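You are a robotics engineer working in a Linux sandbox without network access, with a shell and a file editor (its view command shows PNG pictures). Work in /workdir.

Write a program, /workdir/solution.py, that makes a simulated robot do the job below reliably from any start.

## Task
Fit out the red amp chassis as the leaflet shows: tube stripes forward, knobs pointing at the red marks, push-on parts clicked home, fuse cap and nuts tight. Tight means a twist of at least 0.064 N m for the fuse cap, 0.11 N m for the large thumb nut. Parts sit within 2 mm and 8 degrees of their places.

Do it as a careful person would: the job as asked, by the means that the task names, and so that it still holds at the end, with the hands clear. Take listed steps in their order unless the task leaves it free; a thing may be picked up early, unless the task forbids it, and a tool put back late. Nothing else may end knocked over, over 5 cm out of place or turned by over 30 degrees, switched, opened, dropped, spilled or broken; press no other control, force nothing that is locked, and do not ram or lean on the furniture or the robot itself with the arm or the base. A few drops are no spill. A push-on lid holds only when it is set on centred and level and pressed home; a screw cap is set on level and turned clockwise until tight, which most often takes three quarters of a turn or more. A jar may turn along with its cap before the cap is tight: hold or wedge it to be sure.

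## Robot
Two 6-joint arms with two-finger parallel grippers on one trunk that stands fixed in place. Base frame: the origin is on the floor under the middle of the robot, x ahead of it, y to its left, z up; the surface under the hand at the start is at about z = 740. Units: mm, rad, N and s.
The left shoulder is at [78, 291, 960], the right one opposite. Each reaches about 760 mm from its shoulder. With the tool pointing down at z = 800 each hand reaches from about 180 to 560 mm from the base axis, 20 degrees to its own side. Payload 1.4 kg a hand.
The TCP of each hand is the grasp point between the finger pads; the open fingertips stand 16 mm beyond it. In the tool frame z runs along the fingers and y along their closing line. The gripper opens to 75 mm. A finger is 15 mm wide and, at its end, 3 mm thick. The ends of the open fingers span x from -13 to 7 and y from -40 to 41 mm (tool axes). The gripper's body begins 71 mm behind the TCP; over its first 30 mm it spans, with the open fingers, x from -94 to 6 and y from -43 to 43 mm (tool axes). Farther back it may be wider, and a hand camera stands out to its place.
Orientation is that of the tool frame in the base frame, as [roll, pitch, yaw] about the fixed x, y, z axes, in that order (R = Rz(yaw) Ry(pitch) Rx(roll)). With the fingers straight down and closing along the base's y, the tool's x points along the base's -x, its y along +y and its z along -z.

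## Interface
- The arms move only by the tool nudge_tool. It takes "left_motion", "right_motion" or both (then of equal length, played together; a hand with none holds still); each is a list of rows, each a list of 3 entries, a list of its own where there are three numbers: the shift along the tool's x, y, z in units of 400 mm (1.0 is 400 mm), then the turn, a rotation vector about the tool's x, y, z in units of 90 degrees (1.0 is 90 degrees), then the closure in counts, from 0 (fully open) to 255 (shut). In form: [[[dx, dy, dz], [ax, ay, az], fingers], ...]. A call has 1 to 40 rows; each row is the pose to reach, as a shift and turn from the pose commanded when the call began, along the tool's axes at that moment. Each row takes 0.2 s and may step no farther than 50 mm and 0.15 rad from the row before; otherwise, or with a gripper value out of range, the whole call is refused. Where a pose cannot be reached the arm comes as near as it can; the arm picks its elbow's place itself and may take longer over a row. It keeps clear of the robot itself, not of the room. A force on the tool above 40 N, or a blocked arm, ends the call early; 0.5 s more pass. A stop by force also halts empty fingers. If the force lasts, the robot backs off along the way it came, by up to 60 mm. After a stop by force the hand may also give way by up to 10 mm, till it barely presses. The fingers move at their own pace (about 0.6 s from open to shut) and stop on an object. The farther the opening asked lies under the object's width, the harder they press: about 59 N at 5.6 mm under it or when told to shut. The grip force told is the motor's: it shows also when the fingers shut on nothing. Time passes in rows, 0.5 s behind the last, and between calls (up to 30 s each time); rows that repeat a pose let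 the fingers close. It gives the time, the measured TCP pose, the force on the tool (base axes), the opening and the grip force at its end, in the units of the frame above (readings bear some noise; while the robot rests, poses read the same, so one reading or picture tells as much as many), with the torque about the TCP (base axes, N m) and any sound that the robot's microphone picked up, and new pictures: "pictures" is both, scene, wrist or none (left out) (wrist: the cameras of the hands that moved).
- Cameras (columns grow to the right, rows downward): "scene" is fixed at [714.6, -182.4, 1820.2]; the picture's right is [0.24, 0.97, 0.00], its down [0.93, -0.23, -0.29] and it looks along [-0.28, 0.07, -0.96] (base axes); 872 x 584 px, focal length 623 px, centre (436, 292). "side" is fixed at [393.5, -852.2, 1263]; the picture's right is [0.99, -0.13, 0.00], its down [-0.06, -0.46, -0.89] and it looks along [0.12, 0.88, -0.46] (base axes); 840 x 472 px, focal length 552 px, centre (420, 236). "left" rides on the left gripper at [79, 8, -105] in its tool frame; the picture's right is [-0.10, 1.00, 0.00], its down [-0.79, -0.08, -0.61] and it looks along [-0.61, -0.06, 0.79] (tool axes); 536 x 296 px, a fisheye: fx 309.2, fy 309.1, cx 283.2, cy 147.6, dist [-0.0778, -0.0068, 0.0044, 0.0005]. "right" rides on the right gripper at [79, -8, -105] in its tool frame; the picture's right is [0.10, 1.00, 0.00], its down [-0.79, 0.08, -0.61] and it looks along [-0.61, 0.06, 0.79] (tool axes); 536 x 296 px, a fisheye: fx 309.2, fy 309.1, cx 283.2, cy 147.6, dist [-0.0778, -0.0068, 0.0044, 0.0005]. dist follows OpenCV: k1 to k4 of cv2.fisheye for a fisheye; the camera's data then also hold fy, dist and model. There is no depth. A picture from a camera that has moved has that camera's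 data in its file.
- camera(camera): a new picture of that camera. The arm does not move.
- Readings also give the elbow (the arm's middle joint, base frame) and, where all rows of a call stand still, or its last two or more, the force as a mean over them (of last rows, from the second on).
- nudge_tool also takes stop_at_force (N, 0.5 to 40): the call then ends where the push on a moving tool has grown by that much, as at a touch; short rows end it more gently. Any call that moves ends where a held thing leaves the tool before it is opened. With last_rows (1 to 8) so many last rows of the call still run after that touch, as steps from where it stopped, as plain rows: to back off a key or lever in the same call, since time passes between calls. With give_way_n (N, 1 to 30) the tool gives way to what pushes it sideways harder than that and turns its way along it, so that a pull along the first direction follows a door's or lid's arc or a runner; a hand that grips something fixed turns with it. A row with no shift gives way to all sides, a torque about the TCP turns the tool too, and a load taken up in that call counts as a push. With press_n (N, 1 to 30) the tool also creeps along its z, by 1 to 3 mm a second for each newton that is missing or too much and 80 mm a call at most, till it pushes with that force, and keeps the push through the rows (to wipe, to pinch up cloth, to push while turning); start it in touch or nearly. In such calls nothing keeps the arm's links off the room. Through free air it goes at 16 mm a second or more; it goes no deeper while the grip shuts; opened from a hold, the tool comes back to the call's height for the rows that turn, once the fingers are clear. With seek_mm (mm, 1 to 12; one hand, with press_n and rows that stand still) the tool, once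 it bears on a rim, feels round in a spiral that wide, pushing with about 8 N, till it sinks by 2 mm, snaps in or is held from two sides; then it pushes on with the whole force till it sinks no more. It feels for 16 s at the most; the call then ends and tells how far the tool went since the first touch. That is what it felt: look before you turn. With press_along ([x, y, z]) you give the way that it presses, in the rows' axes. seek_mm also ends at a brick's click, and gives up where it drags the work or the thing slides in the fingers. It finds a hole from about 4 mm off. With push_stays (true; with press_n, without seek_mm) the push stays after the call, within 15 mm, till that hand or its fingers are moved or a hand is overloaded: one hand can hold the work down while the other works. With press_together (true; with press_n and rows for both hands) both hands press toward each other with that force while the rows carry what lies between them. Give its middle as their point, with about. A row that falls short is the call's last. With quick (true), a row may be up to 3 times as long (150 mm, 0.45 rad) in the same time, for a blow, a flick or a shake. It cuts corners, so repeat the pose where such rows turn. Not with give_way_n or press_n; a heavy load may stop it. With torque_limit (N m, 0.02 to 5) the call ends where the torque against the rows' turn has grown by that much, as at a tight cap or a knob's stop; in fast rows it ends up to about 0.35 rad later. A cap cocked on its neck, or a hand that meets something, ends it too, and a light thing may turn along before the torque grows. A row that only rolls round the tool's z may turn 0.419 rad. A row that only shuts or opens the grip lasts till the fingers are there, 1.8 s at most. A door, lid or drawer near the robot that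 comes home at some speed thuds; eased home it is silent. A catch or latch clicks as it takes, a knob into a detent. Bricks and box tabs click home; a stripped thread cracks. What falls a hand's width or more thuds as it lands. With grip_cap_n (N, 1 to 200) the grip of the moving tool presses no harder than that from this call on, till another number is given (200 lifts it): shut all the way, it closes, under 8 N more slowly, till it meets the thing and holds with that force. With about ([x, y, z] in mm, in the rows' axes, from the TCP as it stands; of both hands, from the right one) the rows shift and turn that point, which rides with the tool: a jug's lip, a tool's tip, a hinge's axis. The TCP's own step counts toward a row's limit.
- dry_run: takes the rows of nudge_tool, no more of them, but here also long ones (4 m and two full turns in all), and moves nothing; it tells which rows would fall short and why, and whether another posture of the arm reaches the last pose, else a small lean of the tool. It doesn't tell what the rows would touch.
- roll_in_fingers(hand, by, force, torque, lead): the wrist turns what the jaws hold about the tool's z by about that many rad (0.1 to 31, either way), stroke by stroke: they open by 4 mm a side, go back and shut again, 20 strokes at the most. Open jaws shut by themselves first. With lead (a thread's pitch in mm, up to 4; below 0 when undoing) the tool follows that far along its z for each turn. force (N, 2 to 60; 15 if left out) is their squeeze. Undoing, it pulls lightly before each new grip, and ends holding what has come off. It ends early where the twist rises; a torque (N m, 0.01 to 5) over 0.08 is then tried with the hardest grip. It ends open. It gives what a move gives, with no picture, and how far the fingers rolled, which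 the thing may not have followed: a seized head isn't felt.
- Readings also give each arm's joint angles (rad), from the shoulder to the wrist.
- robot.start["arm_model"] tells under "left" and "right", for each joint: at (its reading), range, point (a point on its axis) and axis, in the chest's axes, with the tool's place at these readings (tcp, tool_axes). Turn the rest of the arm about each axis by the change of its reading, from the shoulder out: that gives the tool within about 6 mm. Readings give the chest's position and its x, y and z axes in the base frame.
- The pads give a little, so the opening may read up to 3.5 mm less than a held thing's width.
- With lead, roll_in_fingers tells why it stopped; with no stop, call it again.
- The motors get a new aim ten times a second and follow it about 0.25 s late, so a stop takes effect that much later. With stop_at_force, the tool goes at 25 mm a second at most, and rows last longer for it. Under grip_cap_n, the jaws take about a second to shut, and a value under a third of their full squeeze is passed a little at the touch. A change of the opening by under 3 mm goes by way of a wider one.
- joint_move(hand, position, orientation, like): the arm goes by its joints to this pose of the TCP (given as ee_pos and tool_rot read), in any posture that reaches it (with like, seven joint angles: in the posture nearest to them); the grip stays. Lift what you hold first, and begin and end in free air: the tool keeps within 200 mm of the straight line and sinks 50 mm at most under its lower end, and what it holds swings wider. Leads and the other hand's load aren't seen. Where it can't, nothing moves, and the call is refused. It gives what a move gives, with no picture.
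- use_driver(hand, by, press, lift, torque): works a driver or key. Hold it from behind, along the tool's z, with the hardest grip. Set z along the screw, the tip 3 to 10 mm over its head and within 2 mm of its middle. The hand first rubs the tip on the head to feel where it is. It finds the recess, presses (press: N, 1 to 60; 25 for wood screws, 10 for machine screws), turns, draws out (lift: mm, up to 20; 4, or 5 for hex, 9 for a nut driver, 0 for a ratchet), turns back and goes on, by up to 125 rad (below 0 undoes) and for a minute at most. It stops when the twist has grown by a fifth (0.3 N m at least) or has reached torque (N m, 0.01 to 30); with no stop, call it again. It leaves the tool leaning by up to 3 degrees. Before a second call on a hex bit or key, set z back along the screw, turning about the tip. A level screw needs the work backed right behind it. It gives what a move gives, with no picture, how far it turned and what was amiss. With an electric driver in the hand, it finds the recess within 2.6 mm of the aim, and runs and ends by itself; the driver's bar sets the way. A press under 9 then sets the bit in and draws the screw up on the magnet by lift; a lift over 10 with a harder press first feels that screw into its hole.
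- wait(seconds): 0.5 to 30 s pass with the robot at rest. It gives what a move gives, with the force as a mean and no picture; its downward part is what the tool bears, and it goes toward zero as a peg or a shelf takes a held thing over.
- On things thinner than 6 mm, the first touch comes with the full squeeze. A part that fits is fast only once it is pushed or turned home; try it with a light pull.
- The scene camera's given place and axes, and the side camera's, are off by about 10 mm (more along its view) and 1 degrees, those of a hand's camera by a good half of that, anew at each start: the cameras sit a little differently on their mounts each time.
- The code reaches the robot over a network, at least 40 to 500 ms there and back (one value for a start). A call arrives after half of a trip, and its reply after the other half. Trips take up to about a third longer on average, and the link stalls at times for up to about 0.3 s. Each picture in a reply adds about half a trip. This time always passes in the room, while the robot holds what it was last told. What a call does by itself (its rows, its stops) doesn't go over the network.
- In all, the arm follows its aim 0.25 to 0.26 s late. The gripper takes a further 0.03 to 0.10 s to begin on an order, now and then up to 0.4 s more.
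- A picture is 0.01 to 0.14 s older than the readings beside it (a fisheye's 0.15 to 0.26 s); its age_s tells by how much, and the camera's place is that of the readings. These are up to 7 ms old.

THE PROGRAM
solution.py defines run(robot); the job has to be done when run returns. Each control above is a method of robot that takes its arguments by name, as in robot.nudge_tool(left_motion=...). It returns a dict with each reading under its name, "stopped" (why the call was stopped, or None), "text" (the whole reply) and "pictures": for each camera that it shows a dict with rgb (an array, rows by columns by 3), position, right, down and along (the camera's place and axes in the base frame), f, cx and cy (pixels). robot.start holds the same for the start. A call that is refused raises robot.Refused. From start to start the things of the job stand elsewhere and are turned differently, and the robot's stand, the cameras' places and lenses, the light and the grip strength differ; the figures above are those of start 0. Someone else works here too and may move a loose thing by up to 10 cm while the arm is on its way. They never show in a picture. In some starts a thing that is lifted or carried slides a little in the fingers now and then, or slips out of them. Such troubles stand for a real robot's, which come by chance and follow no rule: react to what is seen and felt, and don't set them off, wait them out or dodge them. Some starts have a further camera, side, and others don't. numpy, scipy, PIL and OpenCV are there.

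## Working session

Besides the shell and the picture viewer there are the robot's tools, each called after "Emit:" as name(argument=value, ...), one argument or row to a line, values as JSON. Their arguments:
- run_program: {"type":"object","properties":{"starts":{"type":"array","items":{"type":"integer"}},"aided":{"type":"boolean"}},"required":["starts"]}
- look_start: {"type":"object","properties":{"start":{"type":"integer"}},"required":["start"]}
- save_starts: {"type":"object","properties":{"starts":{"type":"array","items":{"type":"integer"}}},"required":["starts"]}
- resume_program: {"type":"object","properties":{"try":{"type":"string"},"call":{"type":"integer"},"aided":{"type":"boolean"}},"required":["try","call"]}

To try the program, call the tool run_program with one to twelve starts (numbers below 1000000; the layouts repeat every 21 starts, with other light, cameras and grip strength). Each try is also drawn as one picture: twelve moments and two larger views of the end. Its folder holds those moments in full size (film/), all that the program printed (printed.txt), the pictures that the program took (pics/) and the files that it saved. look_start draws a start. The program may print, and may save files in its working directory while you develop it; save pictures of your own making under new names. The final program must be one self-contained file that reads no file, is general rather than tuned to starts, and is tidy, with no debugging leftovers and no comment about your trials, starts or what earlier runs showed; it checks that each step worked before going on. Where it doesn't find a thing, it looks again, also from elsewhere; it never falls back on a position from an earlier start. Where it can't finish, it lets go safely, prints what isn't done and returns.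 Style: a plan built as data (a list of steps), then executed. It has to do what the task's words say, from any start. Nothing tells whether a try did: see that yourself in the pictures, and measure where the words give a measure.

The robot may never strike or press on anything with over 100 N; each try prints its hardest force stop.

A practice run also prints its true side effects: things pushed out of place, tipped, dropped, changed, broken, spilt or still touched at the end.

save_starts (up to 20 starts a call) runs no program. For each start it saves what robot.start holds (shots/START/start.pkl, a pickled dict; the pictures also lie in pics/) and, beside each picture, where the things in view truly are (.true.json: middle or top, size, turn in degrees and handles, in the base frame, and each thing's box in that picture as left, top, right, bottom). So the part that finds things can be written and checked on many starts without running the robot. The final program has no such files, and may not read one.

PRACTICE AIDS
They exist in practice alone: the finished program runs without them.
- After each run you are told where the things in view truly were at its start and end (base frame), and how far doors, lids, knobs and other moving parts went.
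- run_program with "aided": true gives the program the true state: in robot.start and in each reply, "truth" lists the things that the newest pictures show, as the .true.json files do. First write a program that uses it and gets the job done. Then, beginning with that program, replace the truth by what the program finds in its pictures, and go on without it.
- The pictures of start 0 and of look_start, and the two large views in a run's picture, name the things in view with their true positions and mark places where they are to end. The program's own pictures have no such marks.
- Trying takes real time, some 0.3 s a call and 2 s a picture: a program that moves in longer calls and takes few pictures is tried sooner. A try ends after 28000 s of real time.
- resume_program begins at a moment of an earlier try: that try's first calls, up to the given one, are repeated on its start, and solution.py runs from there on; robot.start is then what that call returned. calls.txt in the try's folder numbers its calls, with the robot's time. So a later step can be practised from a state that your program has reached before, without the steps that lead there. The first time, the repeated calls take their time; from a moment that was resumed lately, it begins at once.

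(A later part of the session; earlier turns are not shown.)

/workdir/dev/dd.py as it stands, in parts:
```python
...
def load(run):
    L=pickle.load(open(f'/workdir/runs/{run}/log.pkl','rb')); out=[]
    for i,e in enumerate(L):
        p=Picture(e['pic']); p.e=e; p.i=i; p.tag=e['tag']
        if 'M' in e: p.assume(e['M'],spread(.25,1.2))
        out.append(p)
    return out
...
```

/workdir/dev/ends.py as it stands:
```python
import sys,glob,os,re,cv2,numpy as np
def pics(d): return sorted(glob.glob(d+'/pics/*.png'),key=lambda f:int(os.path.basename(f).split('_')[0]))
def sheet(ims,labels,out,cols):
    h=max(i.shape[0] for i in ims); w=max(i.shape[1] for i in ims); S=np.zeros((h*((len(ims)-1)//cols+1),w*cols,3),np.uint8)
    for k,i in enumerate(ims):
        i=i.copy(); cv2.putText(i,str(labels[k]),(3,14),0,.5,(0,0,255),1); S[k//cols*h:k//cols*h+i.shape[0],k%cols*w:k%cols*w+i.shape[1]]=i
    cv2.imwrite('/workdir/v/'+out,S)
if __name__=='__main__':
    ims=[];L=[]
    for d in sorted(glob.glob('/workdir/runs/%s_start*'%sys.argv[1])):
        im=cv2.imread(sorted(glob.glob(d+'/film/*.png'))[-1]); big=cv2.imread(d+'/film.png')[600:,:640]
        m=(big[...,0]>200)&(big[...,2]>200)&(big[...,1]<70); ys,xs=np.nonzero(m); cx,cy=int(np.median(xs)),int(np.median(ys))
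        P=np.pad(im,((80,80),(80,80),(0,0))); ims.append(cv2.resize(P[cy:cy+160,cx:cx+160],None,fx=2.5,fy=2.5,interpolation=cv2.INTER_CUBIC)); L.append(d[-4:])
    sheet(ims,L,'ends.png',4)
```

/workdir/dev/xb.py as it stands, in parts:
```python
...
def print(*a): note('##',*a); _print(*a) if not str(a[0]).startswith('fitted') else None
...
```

```bash
cd /workdir; cat src/p8*.py; sed -n 40,215p src/p7_finding.py
```

```text
# ---------------------------------------------------------------- looking

# Views for the left arm, mirrored for the right: the place looked at, its distance, the hand's yaw and pitch.
CHASSIS_VIEWS = [((-50, 90, DECK), 320, 0, 10), ((-50, 60, DECK), 290, -70, 15), ((-50, 60, DECK), 270, -30, 30),
                 ((-40, 200, DECK), 300, 40, 10)]
VIEWS = grid((140, 170, 205, 245, 285, 330), np.arange(-150, 151, 15), np.arange(-30, 51, 10), (.12, .28))
PARK = np.array([1.3, -.1, 1.8, 1.3, 0, 0])
DRIFT = spread((0, 0, .02), (.06, .06, 0))
CLEAR = 1.6              # times its least score, and a part shows clearly
OVER_ALL_PARTS = BOARD + RECTIFIER.height + 15


def sight(cameras, points):
    """How well each hand camera's pose shows each point, beside the open fingers."""
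    x, y, z = np.moveaxis(np.float32(carry(inverse(cameras), points)), -1, 0)
    across, down = np.abs(x) / np.maximum(z, 1), y / np.maximum(z, 1)
    behind_fingers = (across < .6) & (down > np.where(across > .15, -.14, .2))
    return ((across < 1) & (np.abs(down) < .44) & ~behind_fingers) * np.minimum(270 ** 2 / (x * x + y * y + z * z), 1)


class Lookout:
    """Moves the cameras and keeps the world up to date."""

    def __init__(self, robot, kinds):
        self.robot, self.kinds, self.rng = robot, kinds, np.random.default_rng(0)
        self.forget(robot.start)

    def forget(self, reading):
        """Start afresh, knowing nothing but a reading of the arms."""
        self.world, self.busy, self.scene_pose = World(), None, None
        self.arms = [Arm(self.robot, hand, self.world, reading) for hand in SIDE]
        self.planner = Planner(self.world, self.arms)

    def go(self, arm, target, opening=None):
        """Park the other arm, then take this one to a pose or joint angles by a clear way, with the narrower opening."""
        if self.busy not in (None, arm):
            self.park()
        self.busy, arm.local = arm, np.eye(4)
        q = arm.solve(target) if target.ndim == 2 else target
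        if arm.leeway(q) < -.01:
            raise Blocked("out of reach")
        if opening and opening < arm.opening - 1:
            arm.open_to(opening)
        path = self.planner.route(arm, q)
        arm.bias = np.zeros(6)
        arm.follow(path, 30 if arm.part else 40)
        if opening and opening > arm.opening + 1.5:
            arm.open_to(opening)

    def park(self):
        if self.busy:
            self.go(self.busy, PARK * (self.busy.side, 1, 1, 1, 1, 1))
            self.busy = None

    def overview(self, first=False):
        """A picture of the scene camera, fitted to the board and the chassis."""
        world, picture = self.world, Picture(self.robot.camera(camera="scene")["pictures"]["scene"])
        if first:
            world.chassis.pose = shift(490)
            slide_roughly([picture], world.chassis, 220, 8, 8)
            board = Body(world.board.shape, world.chassis.pose, None)
            slide_roughly([picture], board, 120, 6, 5)
            self.scene_pose = inverse(board.pose) @ picture.told
            world.chassis.pose = inverse(board.pose) @ world.chassis.pose
        picture.assume(self.scene_pose, spread(1.5, 15))
        counts = adjust(picture, [world.chassis, world.board], (8, 6, 4, 3, 2, 2), world.hidden)
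        if first and any(good < .3 * count for count, good in counts):
            raise Trouble("the chassis and its board are not clear in the picture")
        self.scene_pose = picture.pose
        return picture

    def begin(self):
        """Survey the bench, and do so once more if that goes wrong."""
        try:
            self.survey()
        except (Lost, Trouble) as trouble:
            print(f"survey: {trouble}")
            with suppress(Trouble):
                self.park()
            self.forget(self.robot.wait(seconds=.5))
            self.survey()

    def survey(self):
        """Park both arms, find the bench and the easel, learn each arm's errors, and find the parts."""
        world = self.world
        for arm in self.arms:
            arm.synchronise()
            arm.follow(np.linspace(arm.aim, PARK * (arm.side, 1, 1, 1, 1, 1), 30))
        pictures = [self.overview(first=True)]
        world.chassis.cov = world.chassis.cov + spread((0, 0, .4), (2, 2, 0))
        yaw = turn(Z, heading(pictures[0].pose @ inverse(pictures[0].told)))
        world.base = world.trunk.pose = shift(*(pictures[0].pose - yaw @ pictures[0].told)[:2, 3]) @ yaw
        for arm in self.arms:
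            pictures += self.calibrate(arm)
            if arm is self.arms[0]:
                slide_roughly([pictures[0], pictures[1], pictures[-1]], world.easel, 170, 26, 7)
                world.others = [world.easel]
            self.explore(arm, world.tiles(), pictures)
        for reaches in (9, 7), (6, 4), (3, 2):
            fit_edges(world.easel, pictures, world, spread((1e-3, 1e-3, 2), (8, 8, 1e-2)), reaches)
        self.sort_out(pictures, world.tiles())

    def calibrate(self, arm):
        """Pictures of the chassis from several sides, from which the arm learns its errors."""
        pictures = []
        for count, (place, distance, yaw, pitch) in enumerate(2 * CHASSIS_VIEWS):
            if count >= len(CHASSIS_VIEWS) and len(arm.sightings) >= 3:
                break
            poses = self.viewpoints(arm, np.multiply(place, (1, arm.side, 1)))
            misfit = np.abs((VIEWS - (distance, yaw * arm.side + 20 * (count > 3), pitch, .12)) / (40, 25, 15, .1)).sum(1)
            self.go_to_best(arm, poses, np.where(self.usable(arm, poses, 25 if len(arm.sightings) > 2 else 60), -misfit, -NEVER))
            if arm.mount_found or arm.find_mount():
                pictures.append(self.look(arm))
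        if len(arm.sightings) < 3:
            raise Lost(f"the {arm.hand} camera does not make out the chassis")
        return pictures

    def viewpoints(self, arm, place):
        """For each of VIEWS, the tool pose from which the camera sees a place, just clear of the fingers."""
        distance, yaw, pitch, lower = VIEWS.T
        spots = carry(arm.mount, distance[:, None] * unit(np.c_[0 * lower, -lower, 1 + 0 * lower]))
        return pointing(np.transpose(place), yaw * DEG, pitch * DEG) @ shift(*-spots.T)

    def usable(self, arm, poses, room=18):
        """Which poses are within reach and have room for the open hand."""
        q = arm.solve(arm.local @ poses)
        usable = arm.leeway(q) > .04
        usable[usable] = arm.room(q[usable], hand_balls(OPEN, OPEN), room + 1) > room
        return usable

    def go_to_best(self, arm, poses, merit):
        """Go to the best of some poses to which there is a way, and open the hand."""
        merit = merit - np.abs(arm.solve(poses) - arm.aim).max(1) / 4
        for best in np.argsort(-merit)[:6]:
            try:
                if merit[best] > -NEVER / 2:
                    return self.go(arm, poses[best], OPEN)
            except Blocked:
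                continue
        raise Blocked("no place to look from")

    def explore(self, arm, tiles, pictures, most=9):
        """Add pictures till they show the open squares of the bench on this arm's side from several sides."""
        cells = tiles + (0, 0, 10)
        solids = self.world.solids([self.world.floor, *(part for part in self.world.parts if not part.fitted)])
        cells = cells[(solids.distance(cells) > 0) & (cells[:, Y] * arm.side > -TILE)]
        if not len(cells):
            return
        poses = self.viewpoints(arm, self.rng.choice(cells, len(VIEWS)))
        fingers = carry(poses, hand_balls(OPEN, OPEN)[::6, :3])
        poses = self.rng.permutation(poses[self.usable(arm, poses, 25) & (fingers[..., Z].min(1) > OVER_ALL_PARTS)])[:300]

        def shown(cameras):
            quality = sight(cameras, cells)
            for row, camera in zip(quality, cameras):
                row[row > 0] *= ~solids.block(cells[row > 0], camera[:3, 3])
            return quality, unit(np.float32(cameras[:, None, :3, 3] - cells))

        offers, directions = shown(poses @ arm.mount)
        fresh = [picture for picture in pictures if picture.fisheye]
        for count in range(most):
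            for picture in fresh:
                [quality], [direction] = shown(picture.pose[None])
                offers *= 1 - quality * (.6 + .35 * np.exp(10 * ((directions * direction).sum(-1) - 1)))
            gains = offers.sum(1)
            if count and gains.max(initial=0) < min(4, .12 * len(cells)) or not len(gains):
                return
            self.go_to_best(arm, poses, gains * 4 / gains.max())
            fresh = [self.look(arm)]
            pictures += fresh

    def missing(self):
        return list((Counter([*self.kinds, DISH]) - Counter(part.shape for part in self.world.parts)).elements())

    def loose(self, kind):
        """The loose parts of a kind, the easiest to take first."""
        parts = [part for part in self.world.parts if part.shape is kind and not part.fitted]
        return sorted(parts, key=self.planner.effort) if len(parts) > 1 else parts

    def sort_out(self, pictures, tiles, leaning=False, refuted=()):
        """Find anew the loose parts on some squares, and any that are missing. Gives what is left to explain."""
        world, on_deck = self.world, tiles[:, Z].max() == DECK
        former = [part for part in world.parts if not part.fitted and world.over_deck(part.middle) == on_deck
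                  and length(tiles[:, :2] - part.middle[:2]).min() < TILE * .7]
        world.parts = [part for part in world.parts if part not in former]
        scans = [Scan(picture, world, [*world.parts, *refuted], None, on_deck) for picture in pictures]
        wanted = [part.shape for part in former] if on_deck else self.missing()
        self.take_in(find_parts(scans, wanted, tiles, former, leaning), former)
        return scans

    def take_in(self, found, former):
        for part in found:
            for other in former:
                if other.shape is part.shape:
                    part.succeed(other)
        self.world.parts += found

    def search(self, kind, tiles, tried):
        """Look over some squares again. Gives what may be parts of a kind, other than those already tried."""
        pictures = []
        if self.busy:
            self.rise(self.busy, OVER_ALL_PARTS - self.busy.pose()[Z, 3])
        for arm in sorted(self.arms, key=lambda arm: arm is not self.busy):
            self.explore(arm, tiles, pictures)
        self.park()
        scans = self.sort_out([*pictures, self.overview()], tiles, True, tried)
        suspects = self.loose(kind) + find_parts(scans, [kind] * (2 + len(tiles) // 200), tiles, [], True, .35)
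        return sorted(suspects, key=lambda part: -min(part.score, 2 * kind.least))

    def rise(self, arm, height):
        """Take the hand straight up, as far as it can."""
        path = arm.line(arm.pose(), shift(z=max(height, 0)) @ arm.pose())
        reached = np.cumprod(arm.leeway(path) > min(0, arm.leeway(path[0])) - .005).sum()
        if height > 0 and reached > 1:
            arm.follow(path[:reached], 12)

    def look(self, arm):
        """A picture from the hand's camera, whose pose is fitted to the board and the chassis."""
        world, picture = self.world, arm.picture()
        chassis, learning = world.chassis, len(arm.sightings) < 3
        if arm.part:
            arm.part.pose = picture.pose @ inverse(arm.mount) @ arm.held
        known = chassis.pose, chassis.cov + DRIFT

        def register(search):
            chassis.pose, chassis.cov = known
            picture.assume(picture.guess, picture.guess_cov)
            if search == "chassis":
                chassis.cov = spread((1e-3, 1e-3, 2), (5, 5, 1e-2))
                slide_roughly([picture], chassis, 110, 20, 3)
            elif search:
                aim_roughly(picture, [chassis, world.board], *search)
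            counts = adjust(picture, [chassis, world.board], (8, 6, 4, 3, 2, 2)[not search:], world.hidden)
            count, good = np.sum(counts, 0)
            return good - .35 * count, counts, (picture.pose, picture.cov, chassis.pose, chassis.cov)

        tries = [register((9, 6) if learning else None)]
        (count, good), (others, more) = tries[0][1]
        if good + more < .5 * (count + others) and not learning:
            tries.append(register((1.5, 1.5)))
            if count > 80 and max(counts[0][1] for _, counts, _ in tries) < .35 * count:
                tries.append(register("chassis"))
                tries = tries[:2 + (tries[2][1][0][1] > max(.55 * tries[2][1][0][0], 60))]
        merit, _, result = max(tries, key=lambda entry: entry[0])
        if merit > (30 if learning else 2):
            picture.pose, picture.cov, chassis.pose, chassis.cov = result
            arm.learn(picture)
        else:
            picture.assume(picture.guess, picture.guess_cov)
            chassis.pose, chassis.cov = known
        arm.anchor(picture)
        return picture

    def look_closely(self, arm, part, earlier):
        """A near picture of a part, from another side than the earlier ones and, if possible, facing its marks."""
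        poses = self.viewpoints(arm, part.middle)
        eyes = (poses @ arm.mount)[:, :3, 3]
        views = unit(eyes - part.middle)
        merit = -VIEWS[:, 0] / 70 - np.maximum(part.shape.extent / 2 / VIEWS[:, 0] + VIEWS[:, 3] - .46, 0) * 15
        merit += self.rng.normal(size=len(merit)) / 10 - ((np.arcsin(views[:, Z]) / DEG - 47) / 22) ** 2
        if earlier:
            cosines = views @ unit(np.array([picture.pose[:3, 3] for picture in earlier]) - part.middle).T
            merit += 3 * np.minimum(np.arccos(np.minimum(cosines.max(1), 1)), 1.05)
        if len(part.odds) > 1 and part.within(7) < .9:
            merit += 4 * mark_places(part, eyes)[1] @ part.chances
        best = np.flatnonzero(self.usable(arm, poses))
        best = best[np.argsort(-merit[best])][:150]
        solids, hull = self.world.solids([part]), carry(part.pose, part.shape.hull[::len(part.shape.hull) // 30 + 1])
        hull[:, Z] = np.maximum(hull[:, Z], floor_under(hull) + 2)
        self.go_to_best(arm, poses[best], merit[best] - [6 * solids.block(hull, eye).mean() for eye in eyes[best]])
        return self.look(arm)

    def inspect(self, part, pictures=()):
        """Measure a loose part from near by. Gives it as it was found, or nothing if it is not there."""
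        world, kind, pictures, centre = self.world, part.shape, list(pictures), part.middle
        arm = min(self.arms, key=lambda arm: length(arm.root()[:3, 3] - centre) - 60 * (arm is self.busy))
        world.parts += [part] * (part not in world.parts)
        near = [other for other in world.parts
                if length(other.middle - centre) < 45 and not other.fitted and other.shape is not DISH]
        for count in (2, 3):
            while len(pictures) < count:
                pictures.append(self.look_closely(arm, part, pictures))
            rest = [other for other in world.parts if other not in near]
            scans = [Scan(picture, world, rest, centre, world.over_deck(centre)) for picture in pictures]
            found = find_parts(scans, [other.shape for other in near], world.tiles(centre, 32), near, count > 2, .5)
            same = min((other for other in found if other.shape is kind),
                       key=lambda other: length(other.middle - centre), default=None)
            if same and same.score > CLEAR * kind.least and length(same.middle - centre) < 15:
                break
        world.parts = rest
        self.take_in([other for other in found if other is same or other.score > other.shape.least], near)
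        if not same:
            return None
        same.pose = levelled(kind, same.pose)
        refine(same, pictures, world, resting_spread(same, 3, 2, .8))
        for _ in range(2):
            if not same.known and same.score > kind.least:
                pictures.append(self.look_closely(arm, same, pictures))
                refine(same, pictures[-1:], world, same.cov)
        return same

    def find(self, kind, favourite=None, pictures=()):
        """A loose part of this kind, freshly measured; one that does not show clearly only if searching brings up no better."""
        world, tried, doubtful = self.world, [], []
        suspects = [favourite] * (favourite in world.parts) if favourite else self.loose(kind)[:1]
        regions = [world.tiles(part.middle, 125) for part in [favourite, *suspects]
                   if part and part.score > CLEAR * kind.least][:1]
        regions += [world.tiles(), world.tiles(world.chassis.pose[:3, 3] + (0, 0, OVER_ALL_PARTS)),
                    world.tiles(), world.tiles(), None]

        def credit(part):
            return part.score / kind.least - world.failed(part.middle, 8) / 2

        for trust, tiles in zip((1.25, 1, .8, .6, .3, 0), regions):
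            for suspect in suspects:
                try:
                    part = self.inspect(suspect, pictures if suspect is favourite else ())
                except Blocked:
                    part = suspect
                    part.score = min(part.score, .9 * kind.least)
                if part and credit(part) > CLEAR:
                    return part
                tried.append(part or suspect)
                doubtful += [part] * bool(part)
                world.parts = [other for other in world.parts if other is not part]
            best = max(doubtful, key=credit, default=None)
            if best and credit(best) > trust:
                world.parts.append(best)
                return best
            if tiles is not None:
                suspects = self.search(kind, tiles, [part for part in tried[-6:] if part.score < CLEAR * kind.least])
        raise Lost(f"cannot find a {kind.name}")
        """Known parts and the fixtures do not count; with a focus, only where they stand before that place."""
        if focus is not None:
            picture = picture.shrunk(min(1, SCALE * length(focus - picture.pose[:3, 3]) / picture.focal))
        self.picture, self.bodies = picture, [world.board, world.chassis, *world.others, *known]
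        height, width = picture.rgb.shape[:2]
        rough = grid(np.arange(-1, height / 4 + 1), np.arange(-1, width / 4 + 1))[:, ::-1] * 4 + 1.5

        def enlarged(values):
            values = values.reshape(-1, int(np.ceil(width / 4)) + 2, values.shape[-1]).astype(np.float32)
            return cv2.resize(values, None, fx=4, fy=4)[4:height + 4, 4:width + 4]

        floor = enlarged(picture.hits(rough, BOARD))
        chassis = footprint(picture, [world.chassis], 2)
        deck = chassis & on_deck
        board = on_board(floor) & ~deck
        wood = ~board & ~deck & (np.abs(floor[..., X]) < 250) & (np.abs(floor[..., Y]) < 600)
        visible = (picture.covered == 0) & ~footprint(picture, [world.board], 5, above=800)
        visible &= ~footprint(picture, [world.chassis] * int(on_deck), 2, above=DECK + 3)
        unknown = visible & (deck | ~chassis) & ~footprint(picture, [*world.others, *known], 2)
        bare = unknown & ~footprint(picture, [world.board])
        tints = self.tints(board & bare, wood & bare)
        samples = [board & bare, wood & bare, ~board & (picture.covered == 0), deck & unknown]
        materials = self.material_layers(tints, samples, 2 - 2 * board - wood + deck)
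        if focus is not None:
            eye = picture.pose[:3, 3]
            points = eye + picture.rays(rough) * (length(focus - eye) - 10)
            unknown = visible & (enlarged(Solids([world.chassis, *world.others, *known]).block(points, eye)[:, None]) < .1)
            unknown &= ~footprint(picture, [part for part in known if Solids([part]).distance([focus]) < 40], 2)
        wooden = (tints[..., 1] > .22) & (tints[..., 2] > .3)
        unknown &= ~(footprint(picture, [world.board], 2) & (cv2.dilate(np.uint8(wooden), np.ones((5, 5))) > 0))
        leads = (tints[..., 1] > 1) | (tints[..., 1:] < -.2).all(-1)
        unknown &= ~(wood & (cv2.dilate(np.uint8(leads), np.ones((5, 5))) > 0))
        disc = cv2.getStructuringElement(cv2.MORPH_ELLIPSE, (5, 5) if picture.fisheye else (3, 3))
        self.maps = np.zeros((SURFACES + len(materials), height, width), np.int8)
        for k, layer in enumerate(self.edge_layers(unknown)):
            for level, lines in (COARSE, cv2.dilate(layer, disc)), (FINE, layer):
                self.maps[level + k] = np.clip(lines - (.12 + cv2.blur(lines, (21, 21))), -1, 1) * 100
        for k, layer in enumerate(materials):
            self.maps[SURFACES + k] = np.clip(layer, -1, 1) * 100
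        seam = cv2.morphologyEx(np.uint8(board | (floor[..., X] < TABLE_EDGE)), cv2.MORPH_GRADIENT, disc) > 0
        self.maps[:, seam] = np.minimum(self.maps[:, seam], 10)
        self.maps *= unknown

    def edge_layers(self, unknown):
        across, down = (cv2.Sobel(self.picture.sharp, -1, *order) / 8 for order in ((1, 0), (0, 1)))
        xx, yy, xy = (across * across).sum(-1), (down * down).sum(-1), (across * down).sum(-1)
        strength = np.sqrt(xx + yy)
        noise = np.percentile(strength[unknown], 30) if unknown.any() else 1
        ridge = (strength / (cv2.dilate(strength, np.ones((3, 3))) + .008 + noise)) ** 2
        doubled = np.arctan2(-2 * xy, yy - xx)
        return [(ridge * np.maximum(np.cos(doubled - np.float32(k * np.pi / 4)), 0) ** 2).astype(np.float32) for k in range(8)]

    def tints(self, board, wood):
        floor = np.vstack([self.picture.sharp[board], self.picture.sharp[wood] - WOOD_OVER_BOARD, tone([COLOURS["board"]])])
        return tinted(self.picture.sharp - np.median(floor, 0))

    def material_layers(self, tints, samples, grounds):
        """How much likelier each pixel is for each material than for its ground: board, table, background or deck."""
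        first, step, count = TINT_BINS.T
        shape = tuple(count.astype(int))
        bins = np.ravel_multi_index(np.moveaxis(((tints - first) / step).astype(int), -1, 0), shape, mode="clip")
        usual = np.array([gaussian_filter(np.bincount(bins[region], minlength=np.prod(shape)).reshape(shape) * 1., .8).ravel()
                          for region in samples])
        usual[1] += 300 * usual[2] / (usual[2].sum() + 1)
        usual = usual / (usual.sum(1, keepdims=True) + 1) + 1e-5
        centres, layers = (grid(*map(np.arange, shape)) + .5) * step + first, []

        def density(mean, deviation):
            return np.exp(-(((centres - mean) / deviation) ** 2).sum(-1) / 2) * np.prod(step / deviation) / 15.75

        light = self.picture.sharp.mean(-1)
        glitter = np.minimum(cv2.morphologyEx(light, cv2.MORPH_GRADIENT, np.ones((5, 5))) / .5, 1) ** 2
        for name, (mean, deviation) in MATERIALS.items():
            means = mean + np.outer((0, 1, 1, 1), tinted(WOOD_OVER_BOARD))[:, None] * MIRRORING.get(name, 0)
            likely = density(means, deviation)
            likely = .8 * likely + .2 * density(*HIGHLIGHT) if name in MIRRORING else likely
            layer = (np.minimum(np.log(.35 + .65 * likely / usual), 2) / 2).astype(np.float32)[grounds, bins]
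            layers.append((np.maximum(layer, 0) + .5) * glitter - .4 if name == "chrome" else layer)
        return layers + [np.minimum(2.6 * cv2.morphologyEx(light, cv2.MORPH_TOPHAT, np.ones((5, 5))) - .3, 1)]

    def explain(self, body):
        """Let the pixels of a body count no longer."""
        self.maps[:, footprint(self.picture, [body])] = 0
        self.bodies = [*self.bodies, body]

    def score(self, kind, poses, offsets, level):
        """The evidence for a kind of part at each pose, moved by each offset."""
        picture, count = self.picture, 56 + 90 * (kind is GUARD)
        middles = carry(poses, [kind.middle])
        local = carry(inverse(picture.pose), middles[:, 0])
        centres = picture.project(local)
        scores = np.zeros((len(poses), offsets.shape[-2]), np.float32)
        near = np.flatnonzero((np.abs(centres - picture.size / 2) < picture.size / 2 + 15).all(-1) & (local[:, Z] > 40)
                              & ((length(local) < 520) | (not picture.fisheye)))
        if not len(near):
            return scores
        seen = (inverse(picture.pose) @ poses[near]).astype(np.float32)
        points, directions, sizes, materials = kind.features(inverse(seen)[:, :3, 3])
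        scale = np.minimum(picture.focal / length(local[near]), 1.6)[:, None]
        weights = np.cumsum(sizes * np.where(materials == EDGE, scale / 4, scale ** 2 / 50) + 1e-6, 1)
        rows = np.arange(len(near))[:, None]
        chosen = np.searchsorted((weights / weights[:, -1:] + rows).ravel(),
                                 (np.arange(count) + .5) / count + rows) - rows * len(materials)
        points, directions, materials = carry(seen, points[rows, chosen]), directions[rows, chosen], materials[chosen]
        pixels = picture.project(points)
        ahead = picture.project(points + directions @ np.swapaxes(seen[:, :3, :3], 1, 2)) - pixels
        slopes = np.round(np.arctan2(ahead[..., 1], ahead[..., 0]) * 8 / np.pi).astype(int) % 8
        layers = np.where(materials == EDGE, level + slopes, SURFACES + materials)
        _, height, width = self.maps.shape
        index = (layers * height * width + np.round(pixels).astype(int) @ (1, width)).astype(np.int32)
        index[((pixels < 0) | (pixels > picture.size - 1)).any(-1)] = 2 ** 30
        moves = picture.pixels(middles[near] + np.broadcast_to(offsets, scores.shape + (3,))[near]) - centres[near, None]
        moves = (np.round(moves).astype(int) @ (1, width)).astype(np.int32)
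        self.maps[-1, -1, -1] = 0
        values = self.maps.take(index[:, :, None] + moves[:, None], mode="clip")
        scores[near] = values.sum(1, dtype=np.int16) * weights[:, -1:] / (100 * count)
        return scores


def total_score(scans, kind, poses, offsets=np.zeros((1, 3)), level=FINE):
    offsets = np.broadcast_to(offsets, (len(poses),) + offsets.shape[-2:])
    return np.vstack([sum(scan.score(kind, poses[k:k + 400], offsets[k:k + 400], level) for scan in scans)
                      for k in range(0, len(poses), 400)])


def attitudes(kind, leaning):
    """The ways in which a part may stand or lie, or a small one lean, with its middle at the origin."""
    poses = [framed(axes, (0, 0, 0)) for axes in Rotation.random(400, 0).as_matrix()
             if leaning and kind.extent < 35 and abs(axes[Z, Z]) < .98]
    for tilt in {*kind.tilts, *kind.rolls}:
        if tilt % 180 == 0:
            headings, spins = [0], np.arange(-90, 90, 5) if kind is GUARD else np.arange(0, 360, 20 if kind.block else 360)
        else:
            headings, spins = np.arange(0, 360, 15 if kind.height > 50 else 30), kind.rolls.get(tilt, [0])
        poses += [turn(Z, angle * DEG) @ turn(Y, tilt * DEG) @ turn(Z, spin * DEG) for angle in headings for spin in spins]
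    return np.array(poses) @ shift(*-kind.middle)


def promise(scans, tiles):
    """For each material, how strongly the pictures agree on it somewhere over each square."""
    offsets = grid(*[np.arange(-14, 15, 4)] * 2, [8, 18, 30])
    cells = on_floor(tiles[:, None] + offsets * (1, 1, 0)) + offsets * (0, 0, 1)
    total = np.zeros((len(MATERIALS),) + cells.shape[:2], np.float32)
    for scan in scans:
        picture = scan.picture
        local = carry(inverse(picture.pose), cells)
        pixels = picture.project(local)
        seen = picture.shows(pixels) & (local[..., Z] > 40) & ((length(local) < 520) | (not picture.fisheye))
        columns, rows = np.round(pixels[seen]).astype(int).T
        for k, layer in enumerate(scan.maps[SURFACES:-1]):
            total[k, seen] += cv2.blur(layer.astype(np.float32), (5, 5) if picture.fisheye else (3, 3))[rows, columns]
    return total.max(-1)


def polish(scans, kind, poses, rng):
    """Better poses near the given ones, and their scores. Only long parts and toppled knobs may lean."""
    rows, tilts = np.arange(len(poses)), poses[:, Z, Z]
    level_ones = (np.abs(tilts) > .99) | (kind.height < 50 and kind is not KNOB)
    for level, swing, step in ((COARSE, 8, 2.5), (COARSE, 6, 1.5), (FINE, 4, 1.2), (FINE, 2.5, .8), (FINE, 1.5, .7)):
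        turns = rng.normal(size=(len(poses), 12, 6)) * swing * DEG * (1, 1, 1, 0, 0, 0) * np.clip(60 / kind.extent, .3, 2)
        turns[:, 0] = turns[level_ones, :, :2] = 0
        middles = shift(*carry(poses, [kind.middle])[:, 0].T)[:, None]
        trials = put_down(kind, about(middles, twist(turns)) @ poses[:, None])
        offsets = grid(*[np.arange(-2, 3) * step] * 2, [0])
        scores = total_score(scans, kind, trials.reshape(-1, 4, 4), offsets, level).reshape(len(poses), 12, -1)
        scores = (scores - NEVER * (np.abs(trials[..., Z, Z] - tilts[:, None]) > .3)[..., None]).reshape(len(poses), -1)
        trial, offset = np.divmod(scores.argmax(1), len(offsets))
        poses = shift(*offsets[offset].T) @ trials[rows, trial]
    return poses, scores.max(1)


def roominess(kind, poses, bodies):
    """From 1 where a part has room at a pose, down to 0 where its middle would be inside something else."""
    gaps = Solids(bodies).distance(carry(poses, [kind.middle])[:, 0])
    return np.clip((gaps + 1) / min(kind.radius or kind.height, kind.height / 2), in_holder(kind, poses), 1)
```

```bash
cd /workdir; cat > dev/fz.py <<'EOF'
import sys,glob,json,cv2,numpy as np,os
from ends import pics,sheet
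C={1013:(410,45),1014:(460,-55),1015:(510,95),1017:(560,-5),1012:(410,45)}
ims=[];L=[]
for n,(x,y) in C.items():
    P=np.array([x-68,y-135,830.]);row=[]
    for f in pics('/workdir/runs/033_start%d'%n):
        if 'scene' in f or 'side' in f: continue
        j=json.load(open(f[:-3]+'json'));v=np.array([j['right'],j['down'],j['along']])@(P-j['position'])
        if v[2]<50 or np.linalg.norm(v)>205: continue
        r=np.hypot(*v[:2]);t=np.arctan2(r,v[2]);u=j['cx']+309*t*v[0]/r;w=j['cy']+309*t*v[1]/r
        if abs(u-283)<75 and 60<w<330: row.append((f,u,w))
    print(n,[os.path.basename(r[0]) for r in row])
    row=row[-7:] 
    for f,u,w in row:
        im=cv2.imread(f)[76:296,173:393]; ims.append(im);L.append('%d %s'%(n,os.path.basename(f)[:-4]))
    for _ in range(7-len(row)): ims.append(np.zeros((220,220,3),np.uint8));L.append('')
sheet(ims,L,'fz.png',7)
EOF
cd dev; python3 fz.py; python3 ends.py 033; sed -n 286,292p ../src/p3_shapes.py; sed -n 20,56p ../src/p3_shapes.py; sed -n 1,39p ../src/p7_finding.py; grep -n "def best_near" -A22 ../src/p7_finding.py
```

```text
1013 ['647_right.png', '652_right.png', '654_right.png', '693_right.png', '712_right.png']
1014 ['538_right.png', '544_right.png', '548_right.png', '597_right.png', '612_right.png', '617_right.png', '704_right.png']
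1015 ['771_right.png', '776_right.png', '833_right.png', '1020_right.png']
1017 ['684_right.png', '689_right.png', '851_right.png', '932_right.png']
1012 ['615_right.png', '619_right.png', '778_right.png', '783_right.png', '785_right.png']
            lines=[((0, 0), (16, 0), 1.8, "white")],
            rolls={110: (-71, 71), 90: (-52, 52, -125, 125), 74: (180,), 29: (0,)}, toppled=.85)
FUSE = Kind("fuse",
            [(0, 0, None), (0, 3.1, None), (6.5, 3.1, "white"), (25.5, 3.1, None), (32, 3.1, None), (32, 0, None)],
            [(0, 3.1), (32, 3.1)], [Grip((20, 32), 6.2)], (0, 90), (8, 11, 14), holders=([FUSE_STAND], 6, 0), least=1.3)
JEWEL = Kind("jewel",
             [(0, 0, "chrome"), (0, 3.5, "chrome"), (7, 3.5, "chrome"), (7, 8.5, "chrome"), (14, 8.5, None), (14, 7, "green"),
    return [x, y, (z0 + z1) / 2, 0, 0, radius, (z1 - z0) / 2]


@dataclass(eq=False)
class Fixture:
    """A shape whose edges are the same from every side."""
    samples: np.ndarray
    solids: list

    def outline(self, eye):
        return self.samples


def chassis_shape():
    parts = [straight((x, -160, DECK), (x, 160, DECK), (way, 0, 0), "cream", "red") for x, way in ((-94.3, 1), (-41.6, -1))]
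    parts += [straight((-90, side * 165.2, DECK), (-46, side * 165.2, DECK), (0, -side, 0), "cream", "red", 4)
              for side in (1, -1)]
    parts += [circle((TUBE_ROW, y, OCTAL_TOP), 16.8, "white", "shade") for y in OCTALS[:2]]
    parts += [circle((TUBE_ROW, y, NOVAL_TOP), 11.85, "white", "shade") for y in NOVALS]
    for y in OCTALS:
        parts.append(np.delete(circle((TUBE_ROW, y, OCTAL_TOP), 3.6, "black", "white", 8), 4, 0))
        parts += [edges((TUBE_ROW, y, OCTAL_TOP) + 8.73 * spokes(8, np.pi / 8), np.eye(3)[k], np.eye(3)[1 - k],
                        "ink", "white", 1.2) for k in (0, 1)]
    for y in OCTALS + NOVALS:
        parts.append(straight((-29.4, y, DECK), (-35.4, y, DECK), (0, 1, 0), "white", "red", 2, 1.6))
        parts.append(edges((-37.7 if y in OCTALS else -34.8, y, DECK), (0, 1, 0), (1, 0, 0), "white", "red"))
    for y in SHAFTS:
        out = turn(Z, np.r_[-5:0, 1:6] * 26.8 * DEG)[:, :3, X]
        parts.append(edges((PANEL_ROW, y, DECK) + 20 * out, out, np.cross([0, 0, 1], out), "ink", "cream", .4))
        parts += [straight((-42.9, y + side * 3.6, DECK), (-47.3, y + side * 1.1, DECK), (0, -side, 0), "mark", "cream", 2.5)
                  for side in (1, -1)]
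    solids = [box(-95, 95, -170, 170, BOARD, DECK), box(36, 90, -147, -53, DECK, 872), box(40, 86, -38, 32, DECK, 858),
              post(66, 100, 18, DECK, 855), post(PANEL_ROW, LAMP, 8.5, DECK, 814.5),
              post(PANEL_ROW, FUSE_HOLDER, 9, DECK, 817), post(PANEL_ROW, FUSE_HOLDER, 6, DECK, 824)]
    solids += [post(TUBE_ROW, y, 17, DECK, OCTAL_TOP) for y in OCTALS] + [post(TUBE_ROW, y, 12, DECK, NOVAL_TOP) for y in NOVALS]
    solids += [post(PANEL_ROW, y, 3, DECK, 820) for y in SHAFTS]
    solids += [post(TUBE_ROW, y, radius, DECK, top) for y in POSTS for radius, top in ((5, 920), (2.5, 933))]
# ---------------------------------------------------------------- finding the parts

COARSE, FINE, SURFACES = 0, 8, 16     # where the layers of a scan begin: blurred edges, sharp edges, materials
WOOD_OVER_BOARD = np.float32([.54, .39, .11])
TINT_BINS = np.array([(-1.8, .15, 22), (-1.5, .05, 52), (-.5, .07, 38)])
CELL = 4                 # mm between the places at which a part is first tried
SCALE = 1.1              # pixels per mm at which a near picture is read


def tinted(tones):
    red, green, blue = np.moveaxis(tones, -1, 0)
    return np.stack([(red + green + blue) / 3, red - green, green - blue], -1)


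def solid_corners(solid):
    x, y, z, half_x, half_y, radius, half_z = solid
    rim = radius * spokes(10)[:, :2] if radius else grid(np.linspace(-half_x, half_x, 4), np.linspace(-half_y, half_y, 4))
    return np.vstack([np.c_[rim, np.full(len(rim), way * half_z)] for way in (-1, 1)]) + (x, y, z)


def footprint(picture, bodies, margin=1, above=-np.inf):
    """The pixels that some bodies cover, or those of their solids that reach above a height."""
    mask = np.zeros(picture.rgb.shape[:2], np.uint8)
    for body in bodies:
        seen = inverse(picture.pose) @ body.pose
        for solid in body.shape.solids:
            if body.pose[Z, 3] + solid[2] + solid[6] < above:
                continue
            corners = carry(seen, solid_corners(solid))
            corners = corners[corners[:, Z] > 10]
            if len(corners) > 2:
                cv2.fillConvexPoly(mask, cv2.convexHull(np.round(picture.project(corners)).astype(np.int32)), 1)
    return cv2.dilate(mask, np.ones((2 * margin + 1,) * 2, np.uint8)) > 0


class Scan:
    """For every pixel of a picture, how much it speaks for an edge in each of 8 directions and for each material."""

    def __init__(self, picture, world, known=(), focus=None, on_deck=False):
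286:def best_near(scans, kind, pose, cov):
287-    """The pose that the scans speak for most, given an expected one and its covariance, and its score."""
288-    rng, root = np.random.default_rng(0), np.linalg.cholesky(cov)
289-    draws = np.vstack([np.zeros(6), rng.normal(size=(700, 6))])
290-    for level, scatter in (COARSE, .5), (COARSE, .3), (FINE, .15), (FINE, 0):
291-        poses = pose @ twist(draws @ root.T)
292-        scores = total_score(scans, kind, poses, level=level)[:, 0]
293-        order = np.argsort((draws ** 2).sum(1) * kind.least / 20 - scores)[:8]
294-        draws = np.vstack([draws[order], np.repeat(draws[order], 30, 0) + scatter * rng.normal(size=(240, 6))])
295-    return poses[order[0]], scores[order[0]]
296-
297-
298-def fit_edges(body, pictures, world, cov, reaches=(4, 3, 2, 2)):
299-    body.cov = cov
300-    for picture in map(copy.copy, pictures):
301-        picture.assume(picture.pose, picture.cov + spread(.05, .2))
302-        adjust(picture, [body], reaches, world.hidden)
303-
304-
305-def refine(part, pictures, world, cov):
306-    """Fit a part's pose to its edges, and read its marks."""
307-    fit_edges(part, pictures, world, cov)
308-    evidence = 0
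```

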